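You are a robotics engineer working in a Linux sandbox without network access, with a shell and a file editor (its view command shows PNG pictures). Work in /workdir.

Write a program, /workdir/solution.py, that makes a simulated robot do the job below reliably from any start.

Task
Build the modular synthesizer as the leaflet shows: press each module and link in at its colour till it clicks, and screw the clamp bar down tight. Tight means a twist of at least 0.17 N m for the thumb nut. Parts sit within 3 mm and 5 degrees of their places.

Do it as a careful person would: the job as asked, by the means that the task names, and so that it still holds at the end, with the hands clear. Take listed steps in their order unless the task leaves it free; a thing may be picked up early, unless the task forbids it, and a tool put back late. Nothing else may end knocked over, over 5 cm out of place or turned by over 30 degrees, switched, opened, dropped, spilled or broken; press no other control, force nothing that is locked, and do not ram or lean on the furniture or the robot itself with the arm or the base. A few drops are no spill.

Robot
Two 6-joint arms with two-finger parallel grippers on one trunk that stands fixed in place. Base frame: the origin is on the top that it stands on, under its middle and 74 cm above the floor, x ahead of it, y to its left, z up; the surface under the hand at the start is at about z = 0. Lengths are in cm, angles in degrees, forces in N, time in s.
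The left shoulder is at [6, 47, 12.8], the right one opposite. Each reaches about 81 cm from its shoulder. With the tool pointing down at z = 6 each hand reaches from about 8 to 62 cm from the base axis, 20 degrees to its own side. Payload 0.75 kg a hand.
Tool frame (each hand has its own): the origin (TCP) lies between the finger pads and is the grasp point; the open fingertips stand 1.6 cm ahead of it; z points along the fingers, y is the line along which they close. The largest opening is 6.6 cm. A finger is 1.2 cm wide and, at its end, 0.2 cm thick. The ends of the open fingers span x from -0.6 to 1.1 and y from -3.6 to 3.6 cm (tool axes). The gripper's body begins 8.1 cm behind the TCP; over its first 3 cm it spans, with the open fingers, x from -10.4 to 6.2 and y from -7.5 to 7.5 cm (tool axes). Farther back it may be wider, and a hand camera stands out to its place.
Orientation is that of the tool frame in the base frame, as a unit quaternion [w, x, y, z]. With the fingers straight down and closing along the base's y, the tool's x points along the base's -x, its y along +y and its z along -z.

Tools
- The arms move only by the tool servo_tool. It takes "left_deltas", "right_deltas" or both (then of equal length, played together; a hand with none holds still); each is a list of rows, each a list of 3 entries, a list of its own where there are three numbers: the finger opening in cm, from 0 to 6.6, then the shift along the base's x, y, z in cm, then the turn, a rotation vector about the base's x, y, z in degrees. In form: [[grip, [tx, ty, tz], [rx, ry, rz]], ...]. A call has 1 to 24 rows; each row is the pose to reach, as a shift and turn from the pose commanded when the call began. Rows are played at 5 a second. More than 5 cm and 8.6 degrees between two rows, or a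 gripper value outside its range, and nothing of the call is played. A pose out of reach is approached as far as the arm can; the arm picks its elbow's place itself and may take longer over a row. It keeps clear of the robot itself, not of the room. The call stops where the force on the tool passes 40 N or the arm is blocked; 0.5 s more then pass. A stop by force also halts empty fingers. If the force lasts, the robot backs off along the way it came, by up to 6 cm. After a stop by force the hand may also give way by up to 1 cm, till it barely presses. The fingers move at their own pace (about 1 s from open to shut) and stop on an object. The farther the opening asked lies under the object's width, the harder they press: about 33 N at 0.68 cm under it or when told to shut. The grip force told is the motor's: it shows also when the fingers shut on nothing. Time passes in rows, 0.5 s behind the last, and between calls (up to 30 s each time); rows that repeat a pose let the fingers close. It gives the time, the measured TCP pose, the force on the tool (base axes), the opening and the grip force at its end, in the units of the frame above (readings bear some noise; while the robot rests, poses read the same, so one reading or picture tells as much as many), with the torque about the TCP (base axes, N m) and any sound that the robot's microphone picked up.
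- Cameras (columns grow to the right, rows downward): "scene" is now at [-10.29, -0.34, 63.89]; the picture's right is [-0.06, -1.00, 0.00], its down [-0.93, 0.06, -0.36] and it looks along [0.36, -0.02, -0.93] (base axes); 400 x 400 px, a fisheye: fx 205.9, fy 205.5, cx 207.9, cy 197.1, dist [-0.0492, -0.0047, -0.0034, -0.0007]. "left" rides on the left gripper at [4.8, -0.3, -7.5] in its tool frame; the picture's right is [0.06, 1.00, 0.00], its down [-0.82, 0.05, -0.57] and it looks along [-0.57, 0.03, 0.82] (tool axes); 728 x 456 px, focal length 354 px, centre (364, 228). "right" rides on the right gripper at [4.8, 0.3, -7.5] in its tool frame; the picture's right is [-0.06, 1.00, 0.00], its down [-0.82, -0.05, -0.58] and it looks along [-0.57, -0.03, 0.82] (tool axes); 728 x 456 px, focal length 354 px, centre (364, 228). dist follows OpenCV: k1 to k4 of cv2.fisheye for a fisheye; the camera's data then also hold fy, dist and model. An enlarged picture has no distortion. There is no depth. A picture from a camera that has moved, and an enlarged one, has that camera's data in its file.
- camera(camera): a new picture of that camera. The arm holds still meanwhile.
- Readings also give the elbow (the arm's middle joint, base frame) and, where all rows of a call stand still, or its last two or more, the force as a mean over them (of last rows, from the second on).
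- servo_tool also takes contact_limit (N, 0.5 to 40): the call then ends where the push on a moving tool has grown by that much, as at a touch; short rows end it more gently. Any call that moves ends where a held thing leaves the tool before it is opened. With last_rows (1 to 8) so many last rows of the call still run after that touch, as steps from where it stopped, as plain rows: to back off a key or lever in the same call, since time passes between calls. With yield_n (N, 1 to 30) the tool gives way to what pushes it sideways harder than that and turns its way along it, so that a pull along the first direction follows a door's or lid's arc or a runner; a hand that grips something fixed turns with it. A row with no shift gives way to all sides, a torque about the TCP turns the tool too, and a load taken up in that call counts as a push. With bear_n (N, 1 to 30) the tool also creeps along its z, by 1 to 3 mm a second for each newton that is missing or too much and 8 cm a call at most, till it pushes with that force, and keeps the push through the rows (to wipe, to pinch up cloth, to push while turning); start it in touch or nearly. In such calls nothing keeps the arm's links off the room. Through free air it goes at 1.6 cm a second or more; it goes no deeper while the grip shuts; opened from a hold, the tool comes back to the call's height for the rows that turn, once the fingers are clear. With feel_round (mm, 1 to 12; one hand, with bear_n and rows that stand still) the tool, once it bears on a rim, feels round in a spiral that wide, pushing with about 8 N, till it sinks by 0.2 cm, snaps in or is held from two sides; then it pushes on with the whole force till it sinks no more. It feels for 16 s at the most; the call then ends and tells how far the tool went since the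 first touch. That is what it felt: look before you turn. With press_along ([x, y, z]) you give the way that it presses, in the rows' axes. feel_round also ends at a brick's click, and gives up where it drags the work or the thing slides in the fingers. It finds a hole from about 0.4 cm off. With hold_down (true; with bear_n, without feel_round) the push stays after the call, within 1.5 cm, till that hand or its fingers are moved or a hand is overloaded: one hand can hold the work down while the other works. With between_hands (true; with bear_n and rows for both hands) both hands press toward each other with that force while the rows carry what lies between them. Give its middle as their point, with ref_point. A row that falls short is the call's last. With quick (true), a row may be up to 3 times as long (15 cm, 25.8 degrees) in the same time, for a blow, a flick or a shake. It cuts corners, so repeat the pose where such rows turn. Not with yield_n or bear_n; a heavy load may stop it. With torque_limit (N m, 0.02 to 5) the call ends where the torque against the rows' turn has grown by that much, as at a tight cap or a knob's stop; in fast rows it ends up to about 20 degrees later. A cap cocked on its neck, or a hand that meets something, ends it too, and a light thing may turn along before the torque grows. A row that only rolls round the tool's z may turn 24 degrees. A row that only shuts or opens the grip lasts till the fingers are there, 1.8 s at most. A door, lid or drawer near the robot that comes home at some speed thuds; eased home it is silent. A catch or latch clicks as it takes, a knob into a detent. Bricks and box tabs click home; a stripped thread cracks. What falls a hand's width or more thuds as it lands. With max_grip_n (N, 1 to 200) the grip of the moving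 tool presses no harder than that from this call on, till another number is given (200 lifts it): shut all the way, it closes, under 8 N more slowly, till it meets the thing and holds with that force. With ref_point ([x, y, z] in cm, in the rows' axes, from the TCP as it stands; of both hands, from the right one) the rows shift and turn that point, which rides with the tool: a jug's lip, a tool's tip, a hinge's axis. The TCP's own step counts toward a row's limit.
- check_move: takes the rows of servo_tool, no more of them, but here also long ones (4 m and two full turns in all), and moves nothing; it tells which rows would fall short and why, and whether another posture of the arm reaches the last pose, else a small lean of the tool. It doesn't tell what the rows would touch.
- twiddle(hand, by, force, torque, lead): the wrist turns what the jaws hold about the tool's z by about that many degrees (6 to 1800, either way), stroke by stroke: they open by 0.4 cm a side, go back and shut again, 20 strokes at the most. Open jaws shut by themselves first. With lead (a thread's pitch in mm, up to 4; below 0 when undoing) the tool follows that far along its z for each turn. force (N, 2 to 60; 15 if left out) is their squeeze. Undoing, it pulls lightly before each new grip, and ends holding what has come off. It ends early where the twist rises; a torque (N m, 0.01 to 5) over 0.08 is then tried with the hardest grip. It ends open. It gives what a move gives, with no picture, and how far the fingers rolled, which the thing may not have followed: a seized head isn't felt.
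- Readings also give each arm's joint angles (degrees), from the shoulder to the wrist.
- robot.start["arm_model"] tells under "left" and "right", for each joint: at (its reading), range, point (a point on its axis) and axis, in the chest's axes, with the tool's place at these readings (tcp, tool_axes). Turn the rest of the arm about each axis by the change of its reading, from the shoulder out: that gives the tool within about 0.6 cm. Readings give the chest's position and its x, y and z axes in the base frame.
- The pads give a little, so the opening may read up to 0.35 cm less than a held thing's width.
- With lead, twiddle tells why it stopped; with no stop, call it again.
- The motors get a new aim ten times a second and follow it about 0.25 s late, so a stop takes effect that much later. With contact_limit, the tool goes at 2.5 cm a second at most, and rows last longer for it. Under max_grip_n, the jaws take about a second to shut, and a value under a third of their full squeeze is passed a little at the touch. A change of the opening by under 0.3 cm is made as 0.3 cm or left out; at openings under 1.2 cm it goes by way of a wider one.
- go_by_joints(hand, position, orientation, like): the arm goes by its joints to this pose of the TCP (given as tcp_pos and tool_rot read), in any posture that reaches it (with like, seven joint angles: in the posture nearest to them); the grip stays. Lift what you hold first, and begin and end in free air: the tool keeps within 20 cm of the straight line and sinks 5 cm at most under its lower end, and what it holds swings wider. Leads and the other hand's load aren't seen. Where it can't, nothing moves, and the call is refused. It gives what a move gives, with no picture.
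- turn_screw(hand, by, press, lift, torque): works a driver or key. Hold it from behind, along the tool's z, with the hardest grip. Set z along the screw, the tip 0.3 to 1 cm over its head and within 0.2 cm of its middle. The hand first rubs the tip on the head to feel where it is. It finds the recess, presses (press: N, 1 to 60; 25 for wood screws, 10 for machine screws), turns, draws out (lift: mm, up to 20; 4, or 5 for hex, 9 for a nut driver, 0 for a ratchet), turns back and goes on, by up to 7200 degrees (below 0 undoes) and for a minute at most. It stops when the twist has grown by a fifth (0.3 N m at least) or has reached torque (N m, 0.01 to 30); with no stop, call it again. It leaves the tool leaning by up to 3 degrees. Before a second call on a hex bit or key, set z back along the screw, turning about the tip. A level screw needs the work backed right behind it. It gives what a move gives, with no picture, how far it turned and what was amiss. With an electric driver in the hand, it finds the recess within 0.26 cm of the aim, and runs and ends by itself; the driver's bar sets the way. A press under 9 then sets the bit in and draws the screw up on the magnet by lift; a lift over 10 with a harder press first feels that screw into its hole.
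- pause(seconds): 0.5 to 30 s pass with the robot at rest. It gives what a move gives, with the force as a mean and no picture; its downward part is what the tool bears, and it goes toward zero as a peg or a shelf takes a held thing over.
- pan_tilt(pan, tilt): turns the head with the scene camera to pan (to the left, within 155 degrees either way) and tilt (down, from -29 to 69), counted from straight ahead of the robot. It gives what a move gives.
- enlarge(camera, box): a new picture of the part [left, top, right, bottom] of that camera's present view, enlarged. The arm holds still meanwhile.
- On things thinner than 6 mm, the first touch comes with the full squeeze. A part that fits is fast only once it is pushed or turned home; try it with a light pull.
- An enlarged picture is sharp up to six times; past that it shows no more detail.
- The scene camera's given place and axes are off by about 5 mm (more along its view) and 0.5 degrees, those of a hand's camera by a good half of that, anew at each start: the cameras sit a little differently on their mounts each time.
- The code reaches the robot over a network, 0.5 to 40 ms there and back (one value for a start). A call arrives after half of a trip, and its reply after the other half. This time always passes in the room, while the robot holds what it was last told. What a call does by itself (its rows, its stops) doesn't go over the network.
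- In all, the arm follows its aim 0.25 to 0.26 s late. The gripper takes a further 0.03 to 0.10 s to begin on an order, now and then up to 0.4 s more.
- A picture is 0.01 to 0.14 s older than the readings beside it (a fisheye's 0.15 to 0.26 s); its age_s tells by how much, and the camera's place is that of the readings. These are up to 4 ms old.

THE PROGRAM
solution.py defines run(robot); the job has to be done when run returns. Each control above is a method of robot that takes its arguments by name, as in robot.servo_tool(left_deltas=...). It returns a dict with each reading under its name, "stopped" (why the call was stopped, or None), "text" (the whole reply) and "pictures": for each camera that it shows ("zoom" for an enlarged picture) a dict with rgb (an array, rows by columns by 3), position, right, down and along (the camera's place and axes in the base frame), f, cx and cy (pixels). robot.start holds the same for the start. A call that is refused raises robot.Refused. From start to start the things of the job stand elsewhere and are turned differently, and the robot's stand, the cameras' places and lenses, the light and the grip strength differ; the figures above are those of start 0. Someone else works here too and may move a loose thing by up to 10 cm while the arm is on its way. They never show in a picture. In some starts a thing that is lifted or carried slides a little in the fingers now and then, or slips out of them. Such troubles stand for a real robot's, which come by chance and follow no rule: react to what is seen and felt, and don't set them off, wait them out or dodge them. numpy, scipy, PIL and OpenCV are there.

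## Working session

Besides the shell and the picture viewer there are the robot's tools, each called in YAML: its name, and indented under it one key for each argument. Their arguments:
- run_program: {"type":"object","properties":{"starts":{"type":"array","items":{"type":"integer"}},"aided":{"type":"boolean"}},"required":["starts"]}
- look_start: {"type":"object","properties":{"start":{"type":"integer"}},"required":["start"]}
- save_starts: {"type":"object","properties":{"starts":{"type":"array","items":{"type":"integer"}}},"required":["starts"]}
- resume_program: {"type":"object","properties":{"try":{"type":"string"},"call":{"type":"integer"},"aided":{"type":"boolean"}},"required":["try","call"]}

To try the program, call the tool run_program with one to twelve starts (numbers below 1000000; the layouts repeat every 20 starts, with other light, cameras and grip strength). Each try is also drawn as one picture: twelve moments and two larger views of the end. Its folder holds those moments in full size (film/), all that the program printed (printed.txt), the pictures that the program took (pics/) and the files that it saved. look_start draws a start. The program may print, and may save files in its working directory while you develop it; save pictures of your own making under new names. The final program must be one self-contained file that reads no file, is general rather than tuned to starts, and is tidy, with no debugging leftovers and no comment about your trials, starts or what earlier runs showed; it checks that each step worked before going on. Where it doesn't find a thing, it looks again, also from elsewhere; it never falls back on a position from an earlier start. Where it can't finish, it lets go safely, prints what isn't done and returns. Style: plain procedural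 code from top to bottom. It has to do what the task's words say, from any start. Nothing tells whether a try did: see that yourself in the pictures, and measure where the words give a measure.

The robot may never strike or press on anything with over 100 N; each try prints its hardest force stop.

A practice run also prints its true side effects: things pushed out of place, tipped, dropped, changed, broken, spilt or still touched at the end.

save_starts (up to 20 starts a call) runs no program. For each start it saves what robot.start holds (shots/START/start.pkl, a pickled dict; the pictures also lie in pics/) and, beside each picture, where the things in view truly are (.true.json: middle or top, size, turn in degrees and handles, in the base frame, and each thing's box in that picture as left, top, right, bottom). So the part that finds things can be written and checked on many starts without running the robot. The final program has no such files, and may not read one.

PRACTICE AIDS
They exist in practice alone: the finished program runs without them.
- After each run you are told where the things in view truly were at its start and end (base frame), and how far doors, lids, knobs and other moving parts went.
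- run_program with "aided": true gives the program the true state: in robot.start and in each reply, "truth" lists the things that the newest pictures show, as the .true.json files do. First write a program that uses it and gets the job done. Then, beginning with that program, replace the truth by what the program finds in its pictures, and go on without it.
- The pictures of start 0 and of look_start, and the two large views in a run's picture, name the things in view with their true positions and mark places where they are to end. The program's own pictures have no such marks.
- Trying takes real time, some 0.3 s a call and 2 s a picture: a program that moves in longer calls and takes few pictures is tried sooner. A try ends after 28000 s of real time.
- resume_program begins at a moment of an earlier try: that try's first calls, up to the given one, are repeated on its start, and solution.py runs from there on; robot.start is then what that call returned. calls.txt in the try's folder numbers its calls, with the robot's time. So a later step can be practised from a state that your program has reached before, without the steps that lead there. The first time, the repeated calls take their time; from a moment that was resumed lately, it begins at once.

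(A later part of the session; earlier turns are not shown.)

```bash
cd /workdir && cat dev/a_geom.py dev/a2_parts.py dev/b_see.py dev/c_kin.py
```

```text
import contextlib
import itertools
from types import SimpleNamespace

import cv2
import numpy as np
from scipy.linalg import block_diag
from scipy.spatial import ConvexHull
from scipy.spatial.transform import Rotation

# ---------------------------------------------------------------- poses (4 x 4, cm and degrees)

UP = np.array([0.0, 0.0, 1.0])


def turn(x=0.0, y=0.0, z=0.0):
    """Pose that turns by this rotation vector."""
    pose = np.eye(4)
    pose[:3, :3] = cv2.Rodrigues(np.radians([x, y, z]))[0]
    return pose


def shift(x=0.0, y=0.0, z=0.0):
    pose = np.eye(4)
    pose[:3, 3] = x, y, z
    return pose


def inverse(pose):
    back = np.eye(4)
    back[:3, :3] = pose[:3, :3].T
    back[:3, 3] = -pose[:3, :3].T @ pose[:3, 3]
    return back


def apply(pose, points):
    return np.asarray(points, float) @ pose[:3, :3].T + pose[:3, 3]


def gap(start, goal):
    """Shift and rotation vector, in base axes, that lead from one pose to another."""
    spin = Rotation.from_matrix(goal[:3, :3] @ start[:3, :3].T).as_rotvec(degrees=True)
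    return np.concatenate([goal[:3, 3] - start[:3, 3], spin])


def moved(pose, step):
    """The pose after a step as gap() gives it."""
    new = turn(*step[3:]) @ pose
    new[:3, 3] = pose[:3, 3] + step[:3]
    return new


def spreads(across, up, tilt, yaw):
    """Covariance of a pose from its spreads: sideways and upward, in tilt and in yaw."""
    return np.diag(np.square([across, across, up, tilt, tilt, yaw], dtype=float))


def size(vector):
    return float(np.linalg.norm(vector))


def unit(vectors):
    return vectors / np.maximum(np.linalg.norm(vectors, axis=-1, keepdims=True), 1e-9)


def heading(vector):
    return float(np.degrees(np.arctan2(vector[1], vector[0])))


def angle(a, b):
    return float(np.degrees(np.arccos(np.clip(unit(a) @ unit(b), -1, 1))))


# ---------------------------------------------------------------- shapes made of convex solids

def block(x, y, z, bevel=0.0):
    """Corners of a box given by its three ranges."""
    corners = np.array(list(itertools.product(x, y, z)), float)
    if not bevel:
        return corners
    inward = np.sign(corners.mean(0) - corners) * bevel
    return np.concatenate([corners + inward * keep for keep in 1 - np.eye(3)])


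def lathe(x, y, *rings, sides=20):
    """Corners of an upright round solid given by (radius, height) rings."""
    around = np.arange(sides) * 2 * np.pi / sides
    return np.concatenate([np.stack([x + r * np.cos(around), y + r * np.sin(around), np.full(sides, z)], 1)
                           for r, z in rings])


def both(half, middle=0.0):
    return middle - half, middle + half


def shape(solids):
    """Faces and edges of a list of (colour, corners)."""
    faces, ends, normals, owner, first = [], [], [], [], 0
    for index, (_, corners) in enumerate(solids):
        hull = ConvexHull(corners)
        faces.append(np.unique(hull.equations.round(6), axis=0))
        for a, k in itertools.product(range(len(hull.simplices)), range(3)):
            b = hull.neighbors[a, k]
            if a < b and hull.equations[a, :3] @ hull.equations[b, :3] < 0.99999:
                ends.append(first + np.delete(hull.simplices[a], k))
                normals.append(hull.equations[[a, b], :3])
                owner.append(index)
        first += len(corners)
    corners = np.concatenate([c for _, c in solids])
    middles = np.array([c.mean(0) for _, c in solids])
    radii = np.array([np.linalg.norm(c - c.mean(0), axis=1).max() for _, c in solids])
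    return SimpleNamespace(colours=[colour for colour, _ in solids], faces=faces, corners=corners, middles=middles,
                           radii=radii, ends=np.array(ends), normals=np.array(normals), owner=np.array(owner),
                           planes=np.concatenate(faces), firsts=np.cumsum([0] + [len(f) for f in faces[:-1]]),
                           low=corners.min(0), high=corners.max(0))


def cloud(solids, spacing):
    """Points all over the surface of a list of (colour, corners), the outermost corners among them."""
    points = []
    for _, corners in solids:
        for triangle in corners[ConvexHull(corners).simplices]:
            count = int(1.5 * np.linalg.norm(triangle - triangle[[1, 2, 0]], axis=1).max() / spacing) + 1
            shares = [(i, j, count - i - j) for i in range(count + 1) for j in range(count + 1 - i)]
            points.append(np.array(shares) / count @ triangle)
    points = np.concatenate(points)
    points = points[np.argsort(-np.linalg.norm(points - points.mean(0), axis=1), kind="stable")]
    return points[np.unique(np.floor(points / spacing), axis=0, return_index=True)[1]]


def clearance(things, points, far=3.0):
    """Each point's distance from the nearest solid, negative inside one; distances end at far."""
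    room = np.full(len(points), far)
    for thing in things:
        form, local = thing.shape, (points - thing.pose[:3, 3]) @ thing.pose[:3, :3]
        near = np.flatnonzero(((local > form.low - far) & (local < form.high + far)).all(1))
        if len(near):
            over = form.planes[:, :3] @ local[near].T + form.planes[:, 3:]
            room[near] = np.minimum(room[near], np.maximum.reduceat(over, form.firsts).min(0))
    return room


def cast(things, origin, rays):
    """For each unit ray: the distance to the nearest solid, its thing's index and its own."""
    depth = np.full(len(rays), np.inf)
    hit_thing, hit_solid = np.full(len(rays), -1), np.full(len(rays), -1)
    for index, thing in enumerate(things):
        start, ways = apply(inverse(thing.pose), origin), rays @ thing.pose[:3, :3]
        to_middle = thing.shape.middles - start
        near = (to_middle ** 2).sum(1) - (ways @ to_middle.T) ** 2 < thing.shape.radii ** 2
        for solid in np.flatnonzero(near.any(0)):
            chosen, faces = np.flatnonzero(near[:, solid]), thing.shape.faces[solid]
            slope = ways[chosen] @ faces[:, :3].T
            reach = -(faces[:, :3] @ start + faces[:, 3]) / np.where(np.abs(slope) < 1e-9, 1e-9, slope)
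            enter = np.where(slope <= -1e-9, reach, -np.inf).max(1)
            leave = np.where(slope > -1e-9, reach, np.inf).min(1)
            better = (enter < leave) & (enter > 0) & (enter < depth[chosen])
            chosen = chosen[better]
            depth[chosen], hit_thing[chosen], hit_solid[chosen] = enter[better], index, solid
    return depth, hit_thing, hit_solid

# ---------------------------------------------------------------- the kit

# The leaflet's order, which is also that of the bays, with the colours of each module's two jacks and its knobs' places.
MODULES = {"orange": (("black", "red"), (0,)), "purple": (("red", "yellow"), (-0.9, 0.9)),
           "white": (("yellow", "blue"), (0,)), "pink": (("blue", "black"), (-0.9, 0.9))}
LINKS = ("blue", "yellow", "red")
BOARD_TOP, CASE_TOP, PANEL, BODY, JACK_TOP, JACK_ROW, PITCH = 1.1, 4.2, 0.3, 3.4, 1.1, -4.7, 3.7
STUD_X, STUD_Y, STUD_TOP, BAR_HEIGHT, PIN = 9.0, 5.7, 2.55, 0.9, 0.8


def module_solids(colour):
    """Origin: the middle of the panel's underside; the jacks lie toward -y."""
    solids = [(colour, block(both(1.8), both(6.4), (0, PANEL))),
              ("tin", np.concatenate([block(both(1.62), both(4.8), (0.4 - BODY, 0)),
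                                      block(both(1.22), both(4.58), (-BODY,))])),
              ("black", block(both(0.59), both(1.49), (1.2, 2.6), 0.1))]
    jacks, knobs = MODULES[colour]
    for side, jack in zip((-1, 1), jacks):
        solids += [(jack, lathe(0.9 * side, JACK_ROW, (0.58, PANEL), (0.58, JACK_TOP))),
                   ("any", block(both(0.47), both(0.2, 1.18 * side), (PANEL, 1.2)))]
    return solids + [("black", lathe(x, 3.4, (0.54, PANEL), (0.54, JACK_TOP))) for x in knobs]


def case_solids():
    """Origin: the middle of its top; the colour labels lie toward -y."""
    solids = [("black", block(both(7.5), (-7, -4.9), (-3.9, 0))), ("black", block(both(7.5), (4.9, 7), (-3.9, 0))),
              ("black", block(both(7.5), both(4.9), (-3.9, -3.42))), ("green", block(both(7.5), both(2.5), (-3.42, -BODY)))]
    for side in (-1, 1):
        solids += [("wood", block((7.5 * side, 10.3 * side), both(7), (-3.9, 0), 0.09)),
                   ("steel", lathe(STUD_X * side, STUD_Y, (0.29, 0), (0.29, 2.2), (0.12, STUD_TOP), sides=12)),
                   ("steel", lathe(STUD_X * side, STUD_Y, (0.56, 0), (0.56, PANEL)))]
    for bay, colour in enumerate(MODULES):
        x = (bay - 1.5) * PITCH
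        solids += [(colour, block(both(1.52, x), (-6.95, -5.02), (0, 0.01))),
                   (colour, block(both(1.52, x), (-7.01, -7), (-1.3, -0.28))),
                   ("brass", block(both(0.41, x), both(1.5), (-BODY, -3.39)))]
    solids.append(("hidden", block(both(9.5), both(6.2), (-CASE_TOP, -3.9))))
    return solids + [("hidden", block(both(0.15, k * PITCH), both(4.9), (-BODY, -0.05))) for k in range(-2, 3)]


def link_solids(colour):
    """Origin: between the roots of the pins, which point down."""
    pins = [("brass", lathe(x, 0, (0.08, -PIN), (0.2, 0.2 - PIN), (0.2, 0), sides=8)) for x in both(0.95)]
    return [(colour, block(both(1.5), both(0.6), (0, 1.8), 0.15))] + pins


def nut_solids():
    """Origin: the middle of its underside."""
    return [("brass", lathe(0, 0, (1.26, 0.5), (1.26, 1.5), (1.2, 1.55))), ("brass", lathe(0, 0, (0.74, 0), (0.74, 0.5))),
            *(("hole", lathe(0, 0, (r, z - 0.005), (r, z + 0.005), sides=12)) for r, z in ((0.4, 0), (0.3, 1.55)))]


def bar_solids():
    """Origin: the middle of its underside."""
    holes = [("hole", lathe(x, 0, (0.4, z - 0.005), (0.4, z + 0.005))) for x in both(STUD_X) for z in (0, BAR_HEIGHT)]
    return [("steel", block(both(10.08), both(0.7), (0, BAR_HEIGHT)))] + holes


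def board_solids():
    """Origin: the middle of its underside. It bears three pairs of sockets and two rests for the bar."""
    sockets = [("white", lathe(x + side, -8.5, (0.59, BOARD_TOP), (0.59, 1.9))) for x in (-27, -20.5, -14) for side in both(0.95)]
    rests = [("white", block(both(0.4, x), both(0.95, -10), (BOARD_TOP, 1.9))) for x in (15.5, 25.5)]
    return [("green", block(both(32.76), both(12.26), (BOARD_TOP - 0.01, BOARD_TOP))),
            ("table", block(both(33), both(12.5), (0, BOARD_TOP - 0.01)))] + sockets + rests


def leaflet_solids():
    """A tent of card; origin: the middle of its footprint."""
    return [("white", np.concatenate([block(both(21), both(9.65), (0,)), block(both(21), both(0.1), (26.5,))]))]


def stand_solids():
    """The robot's own mast and the feet of its arms, in the base frame."""
    mast = np.concatenate([lathe(0, 0, (3.6, 0), sides=8), lathe(-11, 0, (4.5, 50), sides=8)])
    solids = [lathe(0, 0, (5.4, 0), (5.4, 1), (4, 7), sides=12), mast]
    for y in both(47):
        solids += [lathe(6, y, (11, 0), (11, 1.2), sides=12), lathe(6, y, (8, 0), (10, 7), (10, 13), (7.5, 17), sides=12)]
    return [("hidden", corners) for corners in solids]


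def finger_solids(sections, width, colour="hidden"):
    """Both fingers at this opening, in the tool frame, from sections given as (z, range of x, range of y)."""
    corners = np.concatenate([block(x, np.add(y, width / 2), (z,)) for z, x, y in sections])
    return [(colour, corners * [1, side, 1]) for side in (-1, 1)]


# A finger's bulk, what it may hide from its camera, and its tip as that camera sees it.
FINGER = ((1.6, (-0.3, 0.9), (0, 0.25)), (-5.0, (-2.4, 3.0), (0.2, 2.5)), (-8.1, (-3.0, 3.1), (0.3, 3.2)))
FINGER_SHADE = ((1.75, (-0.35, 1.1), (-0.1, 0.4)), (-4.6, (-2.6, 3.2), (0.1, 2.8)), (-6.6, (-3.1, 3.3), (0.1, 2.9)))
FINGER_TIP = ((1.6, (-0.15, 0.87), (0.03, 0.1)), (-1.5, (-1.78, 1.36), (0.62, 2.02)))
HAND_BODY = [("hidden", corners) for corners in (
    block(both(3.5), both(7.5), (-11, -8.1), 0.6), block(both(3.2), both(3), (-23, -11), 0.6),
    block((-10.5, -3), both(2.3), (-14, -8.1), 0.5), block((3, 6.2), both(1.6), (-10.5, -7.2), 0.5))]

# How a part rests on a level surface, and how many of these ways, from the first on, are usual.
RESTS = {
    "case": [np.eye(4)],
    "module": [np.eye(4), turn(y=86.5), turn(y=-86.5)],
    "link": [turn(x=90), np.eye(4), turn(x=180), turn(y=90)],
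    "nut": [np.eye(4), turn(x=180), turn(x=90), turn(x=44)],
    "bar": [np.eye(4)],
}
USUAL = {"case": 1, "module": 3, "link": 2, "nut": 2, "bar": 1}
MIDDLES = {"case": (0, 0, -2), "module": (0, 0, -0.4), "link": (0, 0, 0.7), "nut": (0, 0, 0.9), "bar": (0, 0, 0.45)}

# Turns that leave a part looking the same.
ALIKE = {
    "case": [np.eye(4)],
    "module": [np.eye(4)],
    "link": [np.eye(4), turn(z=180)],
    "nut": [turn(z=yaw) for yaw in range(0, 360, 15)],
    "bar": [turn(z=yaw) @ flip for yaw in (0, 180) for flip in (np.eye(4), shift(z=BAR_HEIGHT) @ turn(x=180))],
}
# Turns that leave a part looking much the same, but the wrong way round.
END_FOR_END = {"module": turn(z=180), "nut": shift(z=2.05) @ turn(x=180)}


def new_thing(name, kind, solids, pose=None):
    thing = SimpleNamespace(name=name, kind=kind, solids=solids, shape=shape(solids), pose=pose, seat=None, fitted=False,
                            was_home=False, mishaps=0, match=0.0, sighted=0, likeness=0.0)
    if kind in MIDDLES:
        thing.span = size(thing.shape.high - thing.shape.low)
        thing.skin = cloud(solids, np.clip(np.cbrt(np.prod(thing.shape.high - thing.shape.low)) / 7, 0.3, 0.9))
    return thing


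def middle(thing):
    return apply(thing.pose, MIDDLES[thing.kind])


def resting(thing, rest, yaw, spot):
    """The pose of a part that rests this way with its middle over a spot of a level surface."""
    pose = turn(z=yaw) @ rest @ shift(*np.negative(MIDDLES[thing.kind]))
    return shift(spot[0], spot[1], spot[2] - apply(pose, thing.shape.corners)[:, 2].min()) @ pose
# ---------------------------------------------------------------- pictures

# colour: hue, its tolerance, least and most saturation, least and most brightness
COLOURS = (
    ("green", 136, 18, 0.17, 0.6, 22, 150), ("table", 33, 4, 0.26, 0.5, 80, 300), ("wood", 20, 5, 0.25, 0.58, 20, 125),
    ("black", 0, 180, -1, 0.16, -50, 65), ("hole", 0, 180, -1, 2, -50, 65), ("steel", 0, 180, -1, 0.14, 70, 300),
    ("tin", 0, 180, -1, 0.15, 30, 300), ("white", 0, 180, -1, 0.14, 80, 300), ("white", 50, 45, -1, 0.21, 55, 300),
    ("orange", 23, 5, 0.6, 2, 45, 300), ("purple", 273, 14, 0.25, 2, 30, 300), ("pink", 337, 10, 0.3, 0.62, 50, 300),
    ("red", 358, 7, 0.55, 2, 50, 300), ("yellow", 45, 5, 0.6, 2, 85, 300), ("blue", 222, 12, 0.4, 2, 40, 300),
    ("brass", 39, 7, 0.56, 2, 40, 300),
)
LAYERS = {name: index for index, name in enumerate([*dict.fromkeys(row[0] for row in COLOURS), "any", "hidden"])}
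BOARD_TINT = np.array([0.73, 1.0, 0.81])


def within(values, low, high, soft):
    return np.clip((np.minimum(values - low, high - values) + soft) / soft, 0, 1)


def develop(picture, body, mount, tint):
    """A view: the picture with its camera and, for each pixel, how like each colour it is."""
    rgb = cv2.GaussianBlur(picture["rgb"].astype(np.float32), (0, 0), 0.7)
    hue, full, bright = cv2.split(cv2.cvtColor(rgb / tint.astype(np.float32), cv2.COLOR_RGB2HSV))
    full = full * bright / (bright + 8)
    layers = np.zeros((len(LAYERS),) + hue.shape, np.float32)
    for name, tone, spread, *limits in COLOURS:
        like = (within((hue - tone + 180) % 360 - 180, -spread, spread, 7)
                * within(full, *limits[:2], 0.08) * within(bright, *limits[2:], 25))
        layers[LAYERS[name]] = np.maximum(layers[LAYERS[name]], like)
    return SimpleNamespace(rgb=rgb, layers=layers, f=picture["f"], body=body, mount=mount, riders=[],
                           centre=np.array([picture["cx"], picture["cy"]]) - 0.5)


def colour_cast(rgb, known):
    """A camera's colour cast, told by the green board as far as it shows."""
    rgb = cv2.blur(rgb.astype(np.float32), (5, 5))
    hue, full, bright = cv2.split(cv2.cvtColor(rgb, cv2.COLOR_RGB2HSV))
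    green = rgb[(np.abs(hue - 140) < 30) & (full > 0.14) & (full < 0.42) & (bright > 45)]
    if len(green) < 15000:
        return known
    tint = np.median(green / green[:, 1:2], axis=0) / BOARD_TINT
    return tint if (known == 1).all() else 0.8 * known + 0.2 * tint


def camera_of(view):
    return view.body.pose @ view.mount


def to_pixels(view, points):
    seen = apply(inverse(camera_of(view)), points)
    return seen[..., :2] / np.maximum(seen[..., 2:], 0.1) * view.f + view.centre


def to_rays(view, pixels):
    flat = (np.atleast_2d(pixels) - view.centre) / view.f
    return unit(np.column_stack([flat, np.ones(len(flat))])) @ camera_of(view)[:3, :3].T


def rim(view, thing, spacing):
    """Evenly spaced points on the outlines of a thing's solids, hidden ones included."""
    form, camera = thing.shape, camera_of(view)
    eye = apply(inverse(thing.pose), camera[:3, 3])
    ends = form.corners[form.ends]
    facing = np.einsum("eij,ej->ei", form.normals, eye - ends[:, 0]) > 0
    edges = np.flatnonzero(facing[:, 0] != facing[:, 1])
    start, way = ends[edges, 0], ends[edges, 1] - ends[edges, 0]
    lengths = np.linalg.norm(way, axis=1) * view.f / np.linalg.norm(start + way / 2 - eye, axis=1)
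    marks = np.arange(spacing / 2, lengths.sum(), spacing)
    on = np.searchsorted(lengths.cumsum(), marks)
    part = (lengths.cumsum()[on] - marks) / lengths[on]
    local, solid = start[on] + way[on] * part[:, None], form.owner[edges[on]]
    points = apply(thing.pose, local)
    pixels = to_pixels(view, points)
    along = unit(to_pixels(view, apply(thing.pose, local + 0.01 * unit(way[on]))) - pixels)
    normal = np.column_stack([along[:, 1], -along[:, 0]])
    inward = to_pixels(view, apply(thing.pose, form.middles[solid])) - pixels
    normal *= -np.sign((inward * normal).sum(1))[:, None]
    keep = ((pixels > 4) & (pixels < np.array(view.rgb.shape[1::-1]) - 5)).all(1)
    keep &= (points - camera[:3, 3]) @ camera[:3, 2] > 1.0
    return [column[keep] for column in (solid, local, points, pixels, normal)]


def render(view, things, wanted, pixels):
    """What is due at these pixels: the index of the thing (the wanted ones first), of its solid and of its colour."""
    things = [*wanted, *(t for t in things if not any(t is w for w in wanted))]
    things += [SimpleNamespace(shape=form, pose=view.body.pose @ place) for form, place in view.riders]
    _, hit_thing, hit_solid = cast(things, camera_of(view)[:3, 3], to_rays(view, pixels))
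    table = np.array([LAYERS[name] for thing in things for name in thing.shape.colours] + [LAYERS["any"]])
    first = np.cumsum([0] + [len(thing.shape.colours) for thing in things])
    return hit_thing, hit_solid, table[np.where(hit_thing < 0, -1, first[hit_thing] + hit_solid)]


def sample(view, things, thing, pose, count):
    """A grid of pixels over a thing at some pose: whether it is due there, the colour due and how like that it looks."""
    corners = to_pixels(view, apply(thing.pose, thing.shape.corners))
    low, high = np.clip([corners.min(0), corners.max(0)], 0, np.array(view.rgb.shape[1::-1]) - 1)
    pixels = np.dstack(np.meshgrid(*np.linspace(low, high, count).T)).reshape(-1, 2)
    others = [other for other in things if other is not thing]
    hit_thing, _, colour = render(view, others, [SimpleNamespace(shape=thing.shape, pose=pose)], pixels)
    x, y = np.rint(pixels).astype(int).T
    return hit_thing == 0, colour, view.layers[colour, y, x]


def likeness(view, things, thing):
    """How well the picture shows a thing's colours where they are due, its first colour above all."""
    due, colour, like = sample(view, things, thing, thing.pose, 45)
    shown, own = due & (colour < LAYERS["any"]), due & (colour == LAYERS[thing.shape.colours[0]])
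    return float(np.sqrt(like[shown].mean() * like[own].mean())) if own.any() else 0.0


def favour(view, things, thing, rival):
    """From -1 to 1: how much better a thing's pose suits the picture than a rival pose, where the two differ."""
    (_, colour, like), (_, other, unlike) = (sample(view, things, thing, pose, 100) for pose in (thing.pose, rival))
    differ = (colour != other) & (np.maximum(colour, other) < LAYERS["any"])
    return float((like - unlike)[differ].sum() / (differ.sum() + 30))


def outline(view, things, wanted, spacing=5.0):
    """Points on the visible outlines of the wanted things, with the colours due on either side."""
    rims = [rim(view, thing, spacing) for thing in wanted]
    owner = np.repeat(np.arange(len(wanted)), [len(columns[0]) for columns in rims])
    solid, local, points, pixels, normal = (np.concatenate(column) for column in zip(*rims))
    sides = np.concatenate([pixels + k * normal for k in (-0.5, -2.0, 1.0, 2.5)])
    hit_thing, hit_solid, colour = render(view, things, wanted, sides)
    colour = colour.reshape(4, -1)
    keep = (hit_thing[:len(owner)] == owner) & (hit_solid[:len(owner)] == solid) & (colour[0] != colour[2])
    keep &= (colour[0] == colour[1]) & (colour[2] == colour[3]) & (colour != LAYERS["hidden"]).all(0)
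    return SimpleNamespace(owner=owner[keep], local=local[keep], points=points[keep], pixels=pixels[keep],
                           normal=normal[keep], inner=colour[0][keep], outer=colour[2][keep])


def evidence(view, edge, pixels, depth, agreeing=0.0):
    """How well the colours change as due across these places (any leading axes, then one per outline point).

    Colours that are as due but hard to tell apart count as much as agreeing says.
    """
    height, width = view.rgb.shape[:2]
    flat, like = view.layers.reshape(-1), []
    for side in (-depth, depth):
        x, y = np.moveaxis(np.rint(pixels + side * edge.normal).astype(np.int32), -1, 0)
        at = np.clip(y, 0, height - 1) * width + np.clip(x, 0, width - 1)
        like.append([flat[at + layer * height * width] for layer in (edge.inner, edge.outer)])
    change = (np.maximum(like[0][0] - like[1][0], 0) + np.maximum(like[1][1] - like[0][1], 0)) / 2
    return np.maximum(change, agreeing * like[0][0] * like[1][1])


def edge_candidates(view, edge, reach):
    """Along each outline point's normal: where the picture has edges, and how good they are."""
    steps = np.arange(-reach - 2, reach + 3)
    places = edge.pixels + steps[:, None, None] * edge.normal
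    along = np.column_stack([edge.normal[:, 1], -edge.normal[:, 0]])
    profile = sum(cv2.remap(view.rgb, (places + k * along).astype(np.float32), None, cv2.INTER_LINEAR,
                            borderMode=cv2.BORDER_REPLICATE) for k in (-1.2, 0, 1.2)) / 3
    slope = np.linalg.norm(profile[2:] - profile[:-2], axis=2)
    before, here, after = slope[:-2], slope[1:-1], slope[2:]
    offset = steps[2:-2, None] + np.clip(0.5 * (after - before) / np.maximum(2 * here - before - after, 1e-6), -0.5, 0.5)
    strength = np.clip((here - 5) / 20, 0, 1) * ((here >= before) & (here > after))
    return offset, strength * (0.04 + evidence(view, edge, places[2:-2], 2.5, 0.3))


def fit(views, things, wanted, free, reaches=(10, 5, 3), priors=None):
    """Move the free bodies, given as (body, covariance of its pose), till the outlines meet the pictures.

    Each wanted thing is told how many of its outline points were in sight and what share of them matched.
    """
    priors = priors or [body.pose for body, _ in free]
    stiff = block_diag(*(np.linalg.inv(doubt) for _, doubt in free))
    for reach in reaches:
        edges = [(view, outline(view, things, wanted)) for view in views]
        edges = [(view, edge, *edge_candidates(view, edge, reach)) for view, edge in edges if len(edge.owner)]
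        for width in np.geomspace(reach * 0.8, max(reach / 4, 1.0), 4):
            matrix = stiff.copy()
            pull = stiff @ np.concatenate([gap(body.pose, prior) for (body, _), prior in zip(free, priors)])
            counts = np.zeros((2, len(wanted)))
            for view, edge, offset, quality in edges:
                poses = np.array([thing.pose for thing in wanted])[edge.owner]
                points = np.einsum("nij,nj->ni", poses[:, :3, :3], edge.local) + poses[:, :3, 3]
                miss = offset - ((to_pixels(view, points) - edge.pixels) * edge.normal).sum(1)
                weights = quality / (1 + (miss / width) ** 2) ** 2
                best = weights.argmax(0), np.arange(len(points))
                miss, weight = miss[best], weights[best]
                camera = camera_of(view)
                seen = apply(inverse(camera), points)
                across = np.column_stack([edge.normal, -(edge.normal * seen[:, :2]).sum(1) / seen[:, 2]])
                across = across * (view.f / seen[:, 2:]) @ camera[:3, :3].T
                rows = []
                for body, _ in free:
                    sign = np.array([thing is body for thing in wanted])[edge.owner] * 1.0 - (view.body is body)
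                    lever = np.cross(points - body.pose[:3, 3], across) * np.pi / 180
                    rows.append(np.column_stack([across, lever]) * sign[:, None])
                rows = np.column_stack(rows)
                matrix += rows.T @ (rows * weight[:, None]) / width ** 2
                pull += rows.T @ (weight * miss) / width ** 2
                counts += [np.bincount(edge.owner, w, len(wanted)) for w in (None, weight > 0.1)]
            for (body, _), step in zip(free, np.linalg.solve(matrix, pull).reshape(-1, 6)):
                body.pose = moved(body.pose, step)
    for thing, (count, good) in zip(wanted, counts.T):
        thing.sighted, thing.match = int(count), good / max(count, 1)
    return np.linalg.inv(matrix)


def rate(view, edge, changes, depth=3.0, most=240):
    """The mean evidence for an outline after each of these changes of pose (base frame)."""
    pick = np.unique(np.linspace(0, len(edge.owner) - 1, most).astype(int))
    edge = SimpleNamespace(**{name: column[pick] for name, column in vars(edge).items()})
    changes = (inverse(camera_of(view)) @ changes).astype(np.float32)
    seen = np.swapaxes(changes[:, :3, :3] @ edge.points.T.astype(np.float32) + changes[:, :3, 3:], 1, 2)
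    pixels = seen[..., :2] / np.maximum(seen[..., 2:], 0.1) * view.f + view.centre
    return evidence(view, edge, pixels, depth).mean(1)


def swivel(view, things, wanted, span, step=0.6):
    """Turn the view's body about the camera to where the outlines agree best with the picture."""
    edge, camera = outline(view, things, wanted), camera_of(view)
    if len(edge.owner) < 20:
        return
    nod = np.arange(-span, span + 0.01, step)
    spins = np.array(list(itertools.product(nod, nod, np.arange(-span, span + 0.01, 3 * step))))
    changes = np.tile(np.eye(4), (len(spins), 1, 1))
    changes[:, :3, :3] = Rotation.from_rotvec(spins, degrees=True).as_matrix()
    changes = camera @ changes @ inverse(camera)
    view.body.pose = inverse(changes[rate(view, edge, changes, 4.0).argmax()]) @ view.body.pose


# ---------------------------------------------------------------- the arms' kinematics

DOWN = turn(y=180)
ELBOW, FOREARM, WRIST = (5.955, 0.0, 30.0), 30.0, 19.98
AXES = (2, 1, 1, 2, 1, 2)
LOW = np.array([-168.0, -98.0, 20.0, -168.0, 10.0, -169.0])
HIGH = np.array([168.0, 65.0, 173.0, 168.0, 121.0, 169.0])


def links(arm, joints):
    """Poses of the six joints, each turning about its z or y, and last of the tool."""
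    steps = (shift(*arm.shoulder) @ turn(z=joints[0]), turn(y=joints[1]), shift(*ELBOW) @ turn(y=joints[2]),
             shift(z=FOREARM) @ turn(z=joints[3]), turn(y=joints[4]), turn(z=joints[5]), shift(z=WRIST))
    return list(itertools.accumulate(steps, np.matmul))


def forward(arm, joints):
    return links(arm, joints)[-1]


def jacobian(arm, joints):
    """How the tool shifts and turns for a degree of each joint."""
    *frames, tool = links(arm, joints)
    return np.column_stack([np.append(np.radians(np.cross(frame[:3, axis], tool[:3, 3] - frame[:3, 3])), frame[:3, axis])
                            for frame, axis in zip(frames, AXES)])


def solve(arm, poses):
    """Joint angles for one or many tool poses, with the elbow up; out of reach the elbow's lies under its limit."""
    x, y, z = np.moveaxis(poses[..., :3, 3] - WRIST * poses[..., :3, 2] - arm.shoulder, -1, 0)
    upper, bend = size(ELBOW), np.arctan2(ELBOW[0], ELBOW[2])
    fold = np.arccos(np.clip((x * x + y * y + z * z - upper ** 2 - FOREARM ** 2) / (2 * upper * FOREARM), -1, 1))
    lift = np.arctan2(np.hypot(x, y), z) - np.arctan2(FOREARM * np.sin(fold), upper + FOREARM * np.cos(fold))
    waist, pitch = np.arctan2(y, x), lift + fold
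    side = np.stack([-np.sin(waist), np.cos(waist), 0 * waist], -1)
    along = np.stack([np.cos(waist) * np.sin(pitch), np.sin(waist) * np.sin(pitch), np.cos(pitch)], -1)
    rest = np.stack([np.cross(side, along), side, along], -2) @ poses[..., :3, :3]
    return np.degrees(np.stack([waist, lift - bend, fold + bend, np.arctan2(rest[..., 1, 2], rest[..., 0, 2]),
                                np.arccos(np.clip(rest[..., 2, 2], -1, 1)), np.arctan2(rest[..., 2, 1], -rest[..., 2, 0])], -1))


def pose_at(arm, joints):
    """Where the tool truly is at these readings; the arm's errors are six joint offsets and a shift."""
    return shift(*arm.errors[6:]) @ forward(arm, joints + arm.errors[:6])


def joints_for(arm, poses):
    return solve(arm, shift(*-arm.errors[6:]) @ poses) - arm.errors[:6]


def strain(joints, spare=0.0):
    """A cost that rises toward the joints' limits and is endless where less than spare is left."""
    left = np.minimum(joints - LOW, HIGH - joints).min(-1)
    return np.where(left < spare, np.inf, (np.maximum(25 - left, 0) / 25) ** 2)
```

```bash
cd /workdir && cat dev/d_find.py dev/e_move.py
```

```text
# ---------------------------------------------------------------- finding the parts

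GRID = 0.2
PLAN_X, PLAN_Y = np.arange(0, 52, GRID), np.arange(-60, 60, GRID)
# kind: the least area of a patch of its colour and the height at which such patches lie
PATCH = {"case": (25, 2.5), "module": (0.8, 2.8), "bar": (8, 1.5), "link": (1.2, 1.0), "nut": (1.8, 1.2)}


def stitch(pictures, f=800.0):
    """Enlargements from one standpoint share their image plane: join them into one picture."""
    spans = np.array([[(np.array(corner) - (p["cx"], p["cy"])) / p["f"] for corner in ((0, 0), p["rgb"].shape[1::-1])]
                      for p in pictures]) * f
    low, extent = spans[:, 0].min(0), tuple(np.ceil(np.ptp(spans.reshape(-1, 2), axis=0)).astype(int))
    total, weight = 0.0, 1e-30
    for picture, span in zip(pictures, spans):
        zoom = f / picture["f"]
        warp = np.column_stack([np.eye(2) * zoom, span[0] - low + (zoom - 1) / 2])
        fade = np.outer(*(np.bartlett(n) ** 4 for n in picture["rgb"].shape[:2]))[..., None]
        layer = cv2.warpAffine(np.dstack([picture["rgb"] * fade, fade]), warp, extent)
        total, weight = total + layer[..., :3], weight + layer[..., 3:]
    return {**pictures[-1], "rgb": np.rint(total / weight).astype(np.uint8), "f": f, "cx": -low[0], "cy": -low[1]}


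def opened(mask, width):
    return cv2.morphologyEx(mask.astype(np.uint8), cv2.MORPH_OPEN, np.ones((width, width), np.uint8))


def plan_patches(view, mask, height, width, least):
    """Patches of a view's mask as seen from above, for things at this height: the (x, y) of their cells."""
    x, y = np.meshgrid(PLAN_X, PLAN_Y, indexing="ij")
    pixels = to_pixels(view, np.dstack([x, y, np.full(x.shape, height)])).astype(np.float32)
    plan = opened(cv2.remap(mask.astype(np.uint8), pixels, None, cv2.INTER_NEAREST), int(width / GRID))
    count, labels, stats, _ = cv2.connectedComponentsWithStats(plan)
    return [np.float32(np.argwhere(labels == k) * GRID + (PLAN_X[0], PLAN_Y[0]))
            for k in range(1, count) if stats[k, 4] * GRID ** 2 >= least]


def silhouette(view, things, grow, only=None):
    """Where these things show, or only their solids of one colour."""
    mask = np.zeros(view.rgb.shape[:2], np.uint8)
    for thing in things:
        for corners in (corners for colour, corners in thing.solids if only in (None, colour)):
            cv2.fillConvexPoly(mask, cv2.convexHull(to_pixels(view, apply(thing.pose, corners)).astype(np.int32)), 1)
    return cv2.dilate(mask, np.ones((grow, grow), np.uint8)) > 0


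def standing(world, but=None):
    """All that has a known place, except for what a hand holds and what has become one with the case."""
    away = [but, *(arm.load for arm in world.arms)]
    return [thing for thing in (world.table, world.board, world.leaflet, world.stand, *world.clutter, *world.parts)
            if thing.pose is not None and not thing.fitted and not any(thing is other for other in away)]


def doubt_of(thing, guessed=False):
    """How far a thing may be from where it was last seen, or from a mere guess.

    The bar's sides mirror their surroundings, so its outline doesn't tell its roll: it is taken to lie on a face.
    """
    if guessed:
        doubt = spreads(1, 0.02, 0.1, 8) if thing.kind == "case" else spreads(1, 0.4, 10, 10)
    else:
        doubt = spreads(*{"board": (0.1, 0.02, 0.05, 0.2), "case": (0.15, 0.003, 0.02, 0.5)}.get(thing.kind, (0.4, 0.15, 4, 5)))
    free = block_diag(np.eye(3), np.eye(3) - 0.99 * (thing.kind == "bar") * np.outer(thing.pose[:3, 0], thing.pose[:3, 0]))
    return free @ doubt @ free


def land(world, thing, eye):
    """One view leaves the distance open: slide a thing along the line of sight till it lies on what is under it."""
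    way, skin = unit(eye - middle(thing)), apply(thing.pose, thing.skin)
    if thing.kind == "link":
        skin = skin[thing.skin[:, 2] >= 0]
    others, travel = standing(world, thing), -2.0 - skin[:, 2].min()
    for _ in range(40):
        points = skin + travel * way
        room = min(clearance(others[:2], points).min(), clearance(others[2:], points).min() + 0.35)
        if room > -0.03:
            break
        travel += max(-room, 0.04) * 1.1
    thing.pose = shift(*travel * way) @ thing.pose


def merit(world, view, thing):
    """Worth of a fit: the outline points that matched, less a share for the others, times the colours' agreement."""
    sunk = apply(thing.pose, thing.shape.corners)[:, 2].min() < floor(world, middle(thing)) - 0.5 and thing.kind == "link"
    thing.likeness = likeness(view, standing(world), thing)
    return thing.sighted * (thing.match - 0.3) * thing.likeness * (0.3 if sunk else 1.0)


def floor(world, spot):
    """The height of the table or the board at a spot."""
    x, y, _ = np.abs(apply(inverse(world.board.pose), spot))
    return BOARD_TOP if x < world.board.shape.high[0] and y < world.board.shape.high[1] else 0.0


def nudge(world, view, thing, radius, twist):
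    """Shift and turn a thing over the level to where its outline suits the view best; tells how well it does."""
    edge, spot = outline(view, standing(world), [thing], 4.0), middle(thing)
    if len(edge.owner) < 10:
        return 0.0
    scale = view.f / size(camera_of(view)[:3, 3] - spot)
    steps = np.linspace(-radius, radius, 2 * int(np.clip(radius * 5, 2, 9)) + 1)
    turns = np.linspace(-twist, twist, 2 * int(np.ceil(twist * thing.span / 100)) + 1)
    changes = np.repeat([shift(*spot) @ turn(z=yaw) @ shift(*-spot) for yaw in turns], len(steps) ** 2, axis=0)
    changes[:, :2, 3] += np.tile(list(itertools.product(steps, steps)), (len(turns), 1))
    scores = rate(view, edge, changes, max(2.5, 0.6 * (steps[1] - steps[0]) * scale), 120)
    thing.pose = changes[scores.argmax()] @ thing.pose
    return scores.max()


def hunt(world, view, thing, spot, radius, rests):
    """Try these ways for a part to lie about a spot; it is left at the pose that suits the view best."""
    trials, results, eye = [], [], camera_of(view)[:3, 3]
    for rank, rest in enumerate(rests):
        rated = []
        for yaw in range(0, 20 if thing.kind == "nut" and abs(rest[2, 2]) > 0.99 else 360, 20):
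            thing.pose = resting(thing, rest, yaw, spot)
            rated.append((nudge(world, view, thing, radius, 7), thing.pose))
        trials += [(score, pose, rank) for score, pose in sorted(rated, key=lambda entry: -entry[0])[:3]]
    for _, thing.pose, rank in sorted(trials, key=lambda entry: -entry[0])[:8]:
        fit([view], standing(world), [thing], [(thing, doubt_of(thing, guessed=True))], (9, 5, 3))
        if thing.kind != "case":
            land(world, thing, eye)
        fit([view], standing(world), [thing], [(thing, doubt_of(thing))], (3,))
        results.append((merit(world, view, thing) * (1.0 if rank < USUAL[thing.kind] else 0.8), thing.pose, thing.sighted, thing.match, thing.likeness))
    best, thing.pose, thing.sighted, thing.match, thing.likeness = max(results, key=lambda entry: entry[0])
    return best


def askew(part):
    """The ways for a part to rest, and to lean on something."""
    tilts = {"case": (), "nut": ((22, 0),), "bar": ((0, 12),)}.get(part.kind, ((28, 0), (-28, 0), (0, 25), (0, -25)))
    rests = RESTS[part.kind]
    return rests + [turn(*tilt) @ rest for rest in rests[:{"module": 3, "nut": 2}.get(part.kind, 1)] for tilt in tilts]


def seen_well(thing):
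    return thing.sighted >= 10 and thing.match > 0.5 and thing.likeness > 0.4


def look_alikes(world, part):
    """Parts of another kind that have much the same size and colour."""
    return [other for other in world.parts if {part.shape.colours[0], other.shape.colours[0]} == {"brass", "yellow"}]


def foot(part):
    """The spot under a part's middle, at the height of its lowest corner."""
    return np.append(middle(part)[:2], apply(part.pose, part.shape.corners)[:, 2].min())


def mistaken(world, view, part):
    """Whether a look-alike would suit the view better in a part's place."""
    rivals, worth = [SimpleNamespace(**vars(other)) for other in look_alikes(world, part)[:1]], merit(world, view, part)
    spot, known, part.pose = foot(part), part.pose, None
    outdone = any(hunt(world, view, rival, spot, 0.8, RESTS[rival.kind]) > 1.2 * worth for rival in rivals)
    part.pose = known
    return outdone


def spots_of(world, view, part, thorough):
    """Places where patches of a part's colours show that nothing else explains, the likeliest first."""
    others, colours = standing(world, part), [part.shape.colours[0]]
    free = ~silhouette(view, [t for t in others[2:] if not (thorough and t.kind == "case")], 3)
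    free &= ~silhouette(view, [t for t in others if t.kind == "case"], 5, colours[0])
    if part.kind == "case":
        colours += [other.shape.colours[0] for other in world.parts if other.fitted]
    own = (view.layers[[LAYERS[colour] for colour in colours]].max(0) > 0.5) & free
    masks = [own] + [(view.layers[LAYERS["steel"]] > 0.5) & free] * (part.kind == "module")
    eye, (least, height), own_pixels, spots = camera_of(view)[:3, 3], PATCH[part.kind], np.argwhere(own)[:, ::-1], []
    for mask in masks:
        if part.kind == "case":
            mask = cv2.morphologyEx(opened(mask, 7), cv2.MORPH_CLOSE, np.ones((25, 25), np.uint8))
        _, labels, stats, centres = cv2.connectedComponentsWithStats(opened(mask, 3))
        rays = to_rays(view, centres[1:])
        for ray, depth, centre, count in zip(rays, cast(others, eye, rays)[0], centres[1:], stats[1:, 4]):
            scale = view.f / depth / (ray @ camera_of(view)[:3, 2]) ** 1.5
            if np.isfinite(depth) and least / (2 if thorough else 1) < count / scale ** 2 < part.span ** 2:
                spot = eye + ray * (depth + height / ray[2]) - height * UP
                if PLAN_X[0] < spot[0] < PLAN_X[-1] and PLAN_Y[0] < spot[1] < PLAN_Y[-1]:
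                    near = (np.linalg.norm(own_pixels - centre, axis=1) < 0.55 * part.span * scale).sum()
                    spots.append((np.sqrt(count * near) / scale ** 2, spot))
    return [spot for weight, spot in sorted(spots, key=lambda entry: -entry[0]) if weight > 0]


def find_part(world, view, part):
    """Search a whole view for a part: first lying as usual, then also askew or on the case."""
    results = [(0.0, None, False)]
    for thorough, rests in ((False, RESTS[part.kind]), (True, askew(part))):
        for spot in spots_of(world, view, part, thorough)[:6]:
            worth = hunt(world, view, part, spot, 0.4 + 0.2 * part.span, rests)
            if part.sighted >= 10 and min(part.match, part.likeness) > 0.38 and not mistaken(world, view, part):
                results.append((worth, part.pose, seen_well(part)))
                if part.match > 0.7 and part.likeness > 0.65:
                    break
        _, part.pose, sure = max(results, key=lambda entry: entry[0])
        if sure:
            break
    return part.pose is not None


def relief(view, nut_pose):
    """How sharply the brightness changes across the top of a nut: that is smooth, unlike the side with the hub."""
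    rings = np.array([lathe(0, 0, (radius, 1.55), sides=36) for radius in np.arange(0.45, 1.06, 0.1)])
    pixels = to_pixels(view, apply(nut_pose, rings)).astype(np.float32)
    bright = cv2.remap(np.log(view.rgb.mean(2) + 10), pixels, None, cv2.INTER_LINEAR)
    return float(np.median(np.abs(np.diff(bright, axis=0)).max(0)))


def tell_ends(world, view, part):
    """Turn a module or nut end for end if its jacks and knobs, or its hub, ask for that; False if they don't show."""
    if part.kind not in END_FOR_END:
        return True
    rival, eye = part.pose @ END_FOR_END[part.kind], camera_of(view)[:3, 3]
    facing = part.pose[:3, 2] @ unit(eye - middle(part))
    if part.kind == "nut" and abs(facing) > 0.5:
        verdict = np.sign(facing) * np.log(0.2 / max(relief(view, part.pose if facing > 0 else rival), 0.02)) / 3
    else:
        verdict = favour(view, standing(world), part, rival)
    if verdict < 0:
        part.pose = rival
        land(world, part, eye)
        fit([view], standing(world), [part], [(part, doubt_of(part))], (5, 3))
    return abs(verdict) > 0.15


def find_board(world, view):
    """Place the board, which also corrects the head camera's pose, and the leaflet that stands behind it."""
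    board, leaflet = world.board, world.leaflet
    found = plan_patches(view, view.layers[LAYERS["green"]] > 0.5, BOARD_TOP, 1.6, 40)
    if not found:
        return False
    centre, sides, yaw = cv2.minAreaRect(np.concatenate(found))
    board.pose = shift(*centre) @ turn(z=(yaw + 90 * (sides[0] < sides[1])) % 180 - 180)
    free = [(board, spreads(2, 0.01, 0.01, 3)), (view.body, spreads(0.4, 0.5, 0.4, 0.4))]
    fit([view], standing(world), [board], free, (14, 8, 4))
    leaflet.pose = board.pose @ shift(y=board.shape.high[1] + leaflet.shape.high[1] + 0.9)
    changes = np.array([shift(*board.pose[:3, 0] * step) for step in np.arange(-20, 20, 0.25)])
    leaflet.pose = changes[rate(view, outline(view, standing(world), [leaflet]), changes).argmax()] @ leaflet.pose
    return board.match > 0.25


def find_clutter(world, view):
    """Large patches on the table that are no part of the kit count as heaps to keep clear of."""
    world.clutter = []
    bare = np.max([view.layers[LAYERS[name]] for name in ("table", "white", "black", "green")], axis=0) > 0.3
    for cells in plan_patches(view, ~bare & ~silhouette(view, standing(world)[1:], 9), 1.5, 2.6, 70):
        hull, centre = cv2.convexHull(cells)[:, 0], cells.mean(0)
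        hull = cv2.approxPolyDP(hull, 0.5, True)[:, 0]
        rings = [np.column_stack([centre + (hull - centre) * part, np.full(len(hull), z)]) for part, z in ((1, 0), (0.92, 4), (0.5, 9))]
        world.clutter.append(new_thing("heap", "heap", [("any", np.concatenate(rings))], np.eye(4)))

# ---------------------------------------------------------------- moving

OPEN = 6.6
ROWS = 12
STIFFNESS = np.array([50, 260, 230, 30, 70, 11])  # of the joints, in N m a radian
BODY_SKIN = cloud(HAND_BODY, 1.6)
FINGER_SKIN = np.concatenate([points[(points[:, 2] > low) & (points[:, 2] <= high)]
                              for low, high, spacing in ((0.3, 2, 0.15), (-1.5, 0.3, 0.4), (-9, -1.5, 1.1))
                              for points in [cloud(finger_solids(FINGER, 0.02), spacing)]])


class Mishap(Exception):
    """A step that didn't work out and has to be begun anew."""


def take(world, reply):
    """Note the readings of a reply."""
    for arm in world.arms:
        if f"{arm.name}_tcp_pos" in reply:
            read = shift(*reply[f"{arm.name}_tcp_pos"])
            read[:3, :3] = Rotation.from_quat(np.roll(reply[f"{arm.name}_tool_rot"], -1)).as_matrix()
            arm.joints, arm.width = solve(arm, read), reply[f"{arm.name}_width"]
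            arm.force = np.array(reply.get(f"{arm.name}_mean force") or reply[f"{arm.name}_contact_force"])
            arm.torque, arm.pose = np.array(reply[f"{arm.name}_ft_torque"]), pose_at(arm, arm.joints)
            if arm.load:
                arm.load.pose = arm.pose @ arm.carried
    heard = reply.get("text", "").partition("heard:")[2].split("\n")[0]
    world.popped |= "pop" in heard
    world.clicked = "click" in heard or "snap" in heard or (world.clicked and "pop" not in heard)
    return reply


def play(world, arm, path, touching=False, ease=1.0):
    """Lead the joints through these angles, each ahead by its friction; tells whether the arm was stopped.

    The command keeps its lead over the aim. Afterwards the aim follows the readings, unless the arm is touching something.
    """
    for first in range(0, len(path), ROWS):
        steps, last, way, start = [np.zeros(6)], arm.aim, arm.way, forward(arm, arm.command)
        for joints in path[first:first + ROWS]:
            moving = (np.abs(joints - last) > 0.06) & (ease > 0)
            arm.way, last = np.where(moving, np.sign(joints - last), arm.way), np.where(moving, joints, last)
            command = arm.command + joints - arm.aim + ease * (arm.way - way) * friction(arm, joints)
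            step = gap(start, forward(arm, command))
            count = int(max(size((step - steps[-1])[:3]) / 4.8, size((step - steps[-1])[3:]) / 8.2)) + 1
            steps += list(np.linspace(steps[-1], step, count + 1)[1:])
        rows = [[float(arm.grip), step[:3].tolist(), step[3:].tolist()] for step in steps[1:]]
        reply = take(world, world.robot.servo_tool(**{f"{arm.name}_deltas": rows}))
        if reply["stopped"] or "out of reach" in reply["text"]:
            arm.aim, arm.command, arm.way, arm.unsure = arm.joints, arm.joints, np.zeros(6), True
            return True
        trust = 0.0 if touching else 0.7 if len(path) < 4 else 1.0
        arm.aim, arm.command = joints + trust * (arm.joints - joints), command
    return False


def renew_command(world, arm):
    """A stop leaves the commanded pose uncertain; ordering it outright makes it known again."""
    pose = forward(arm, arm.command)
    orientation = np.roll(Rotation.from_matrix(pose[:3, :3]).as_quat(), 1)
    with contextlib.suppress(world.robot.Refused):
        take(world, world.robot.go_by_joints(hand=arm.name, position=pose[:3, 3].tolist(), orientation=orientation.tolist(),
                                             like=np.insert(arm.command, 2, 0).tolist()))
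    arm.aim, arm.unsure = arm.joints, False


def slacken(world, arm):
    """Take back the command's lead for friction, so that the arm doesn't pull at what the fingers hold."""
    goal = arm.aim
    arm.aim, arm.way = goal + arm.way * friction(arm, goal), np.zeros(6)
    play(world, arm, [goal], touching=True, ease=0.0)


def friction(arm, joints):
    """By how many degrees each joint trails its command; the shoulder's share grows with the arm's reach."""
    reach = size((links(arm, joints)[4][:3, 3] - arm.shoulder)[:2])
    return np.array([0.22, 0.014 * reach, 0.22, 0.12, 0.15, 0.2])


def divide(arm, corners, stride):
    """Steps from one set of joint angles to the next, over which the tool goes about a stride and turns little."""
    path = []
    for start, end in zip(corners, corners[1:]):
        poses = [forward(arm, start + (end - start) * share) for share in np.linspace(0, 1, 9)]
        steps = np.array([gap(*pair) for pair in zip(poses, poses[1:])])
        count = 8 * max(np.linalg.norm(steps[:, :3], axis=1).max() / stride, np.linalg.norm(steps[:, 3:], axis=1).max() / 6)
        path += list(np.linspace(start, end, int(count) + 2)[1:])
    return path


def straight(world, arm, goal, stride=1.2, **options):
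    """Move the tool along a line."""
    start = pose_at(arm, arm.aim)
    step = gap(start, goal)
    count = int(max(size(step[:3]) / stride, size(step[3:]) / 5)) + 1
    path = [joints_for(arm, moved(start, step * (k + 1) / count)) for k in range(count)]
    if not np.isfinite(strain(np.array(path), -3)).all():
        raise Mishap(f"the {arm.name} hand can't reach that far")
    return play(world, arm, path + path[-1:], **options)


def off_by(arm, goal):
    """How far the fingertips are from a goal; the height counts by half, and a degree like 0.7 mm."""
    step = gap(arm.pose, goal)
    return max(size(step[:2]), abs(step[2]) / 2, 0.07 * size(step[3:]))


def settle(world, arm, goal, within_cm=0.1, tries=6):
    """Move along a line through free air and correct till the readings agree."""
    for attempt in range(tries):
        if off_by(arm, goal) < within_cm:
            return
        if straight(world, arm, goal, ease=0.8 ** attempt):
            raise Mishap(f"the {arm.name} hand was stopped")
    if off_by(arm, goal) > 0.5:
        raise Mishap(f"the {arm.name} hand didn't get there")


def lower(world, arm, tool, start, end, firmly_under=-np.inf, enough=-np.inf):
    """Sink from one height over a tool pose to another, or till something holds the tool up; tells the height reached."""
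    for height in np.linspace(start, end, int((start - end) / 0.35) + 2)[1:]:
        stopped = straight(world, arm, shift(z=height) @ tool, touching=True)
        reached = arm.pose[2, 3] - tool[2, 3]
        pushing = arm.force[2] > (12.0 if reached < firmly_under else 7.5)
        if stopped or reached < enough or reached - height > (0.35 if pushing else 1.3):
            break
    if reached > height:
        straight(world, arm, shift(z=reached) @ tool, touching=True, ease=0.0)
    return reached


def bear_down(world, arm, tool, force):
    """Aim the soft joints so far past a tool pose that they push straight down with this force."""
    joints = joints_for(arm, shift(z=arm.pose[2, 3] - tool[2, 3]) @ tool)
    torques = np.degrees(jacobian(arm, joints)[2]) / 100 * -force
    return play(world, arm, [joints + np.degrees(torques / STIFFNESS)] * 2, touching=True, ease=0.0)


def fingers(world, arm, opening, touching=False):
    arm.grip = float(np.clip(opening, 0, OPEN))
    play(world, arm, [arm.aim] * 3, touching)


def hand_skin(width):
    """Points on the hand at this opening, and the distance that each should keep."""
    points = np.concatenate([FINGER_SKIN + np.sign(FINGER_SKIN) * (0, width / 2, 0), BODY_SKIN])
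    return points, 0.08 + 0.06 * np.linalg.norm(np.maximum(np.abs(points - (0, 0, 1.6)) - (1, width / 2 + 0.5, 1), 0), axis=1)


def load_skin(arm):
    """The same for a hand together with what it holds."""
    points, margins = hand_skin(arm.width)
    return np.concatenate([points, apply(arm.carried, arm.load.skin)]), np.append(margins, [0.2] * len(arm.load.skin))


def room(things, arm, pose, skin):
    """By how much the hand and the forearm keep more than their distance from these things."""
    frames = links(arm, solve(arm, pose))
    points = np.concatenate([apply(pose, skin[0]), np.linspace(frames[2][:3, 3], frames[4][:3, 3], 8)])
    return (clearance(things, points, 6.0) - np.append(skin[1], [5.0] * 8)).min()


def travel(world, arm, goal):
    """Take the hand, with what it holds, to a pose by a way that keeps clear of everything."""
    things, start, end = standing(world), arm.aim, joints_for(arm, goal)
    if not np.isfinite(strain(end, -3)):
        raise Mishap(f"the {arm.name} hand can't reach that far")
    skin = load_skin(arm) if arm.load else hand_skin(max(arm.width, arm.grip))
    ends = [room(things, arm, pose_at(arm, joints), skin) for joints in (start, end)]
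    best = (-np.inf, None)
    for up, tuck in ((0, 0), (8, 0), (16, 6), (14, 22), (28, 14), (36, 36), (52, 50)):
        lift = np.array([0, -up, tuck, 0, 0, 0])
        corners = [start, np.clip(start + lift, LOW, HIGH), np.clip(end + lift, LOW, HIGH), end] if up else [start, end]
        path = divide(arm, corners, 3.0)
        due = np.minimum(np.minimum(ends[0] + 0.5 * np.arange(len(path)), ends[1] + 0.5 * np.arange(len(path))[::-1]), 2.5)
        rooms = np.array([room(things, arm, pose_at(arm, joints), skin) for joints in path])
        best = max(best, ((rooms - due).min(), path, rooms.min()), key=lambda entry: entry[0])
        if best[0] > -0.1:
            break
    if best[2] < min(*ends, 0) - 0.3:
        raise Mishap(f"no clear way for the {arm.name} hand")
    if play(world, arm, best[1] + best[1][-1:]):
        raise Mishap(f"the {arm.name} hand was stopped on its way")


def park(world, arm, x=24):
    """Take a hand aside, out of the other's way and out of the head camera's view."""
    goal = shift(x, 1.22 * arm.shoulder[1], 30) @ DOWN
    if off_by(arm, goal) > 3:
        travel(world, arm, goal)
    if arm.unsure:
        renew_command(world, arm)


def call_up(world, arm):
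    """Only one hand works at a time."""
    for other in world.arms:
        if other is not arm or arm.unsure:
            park(world, other)
```

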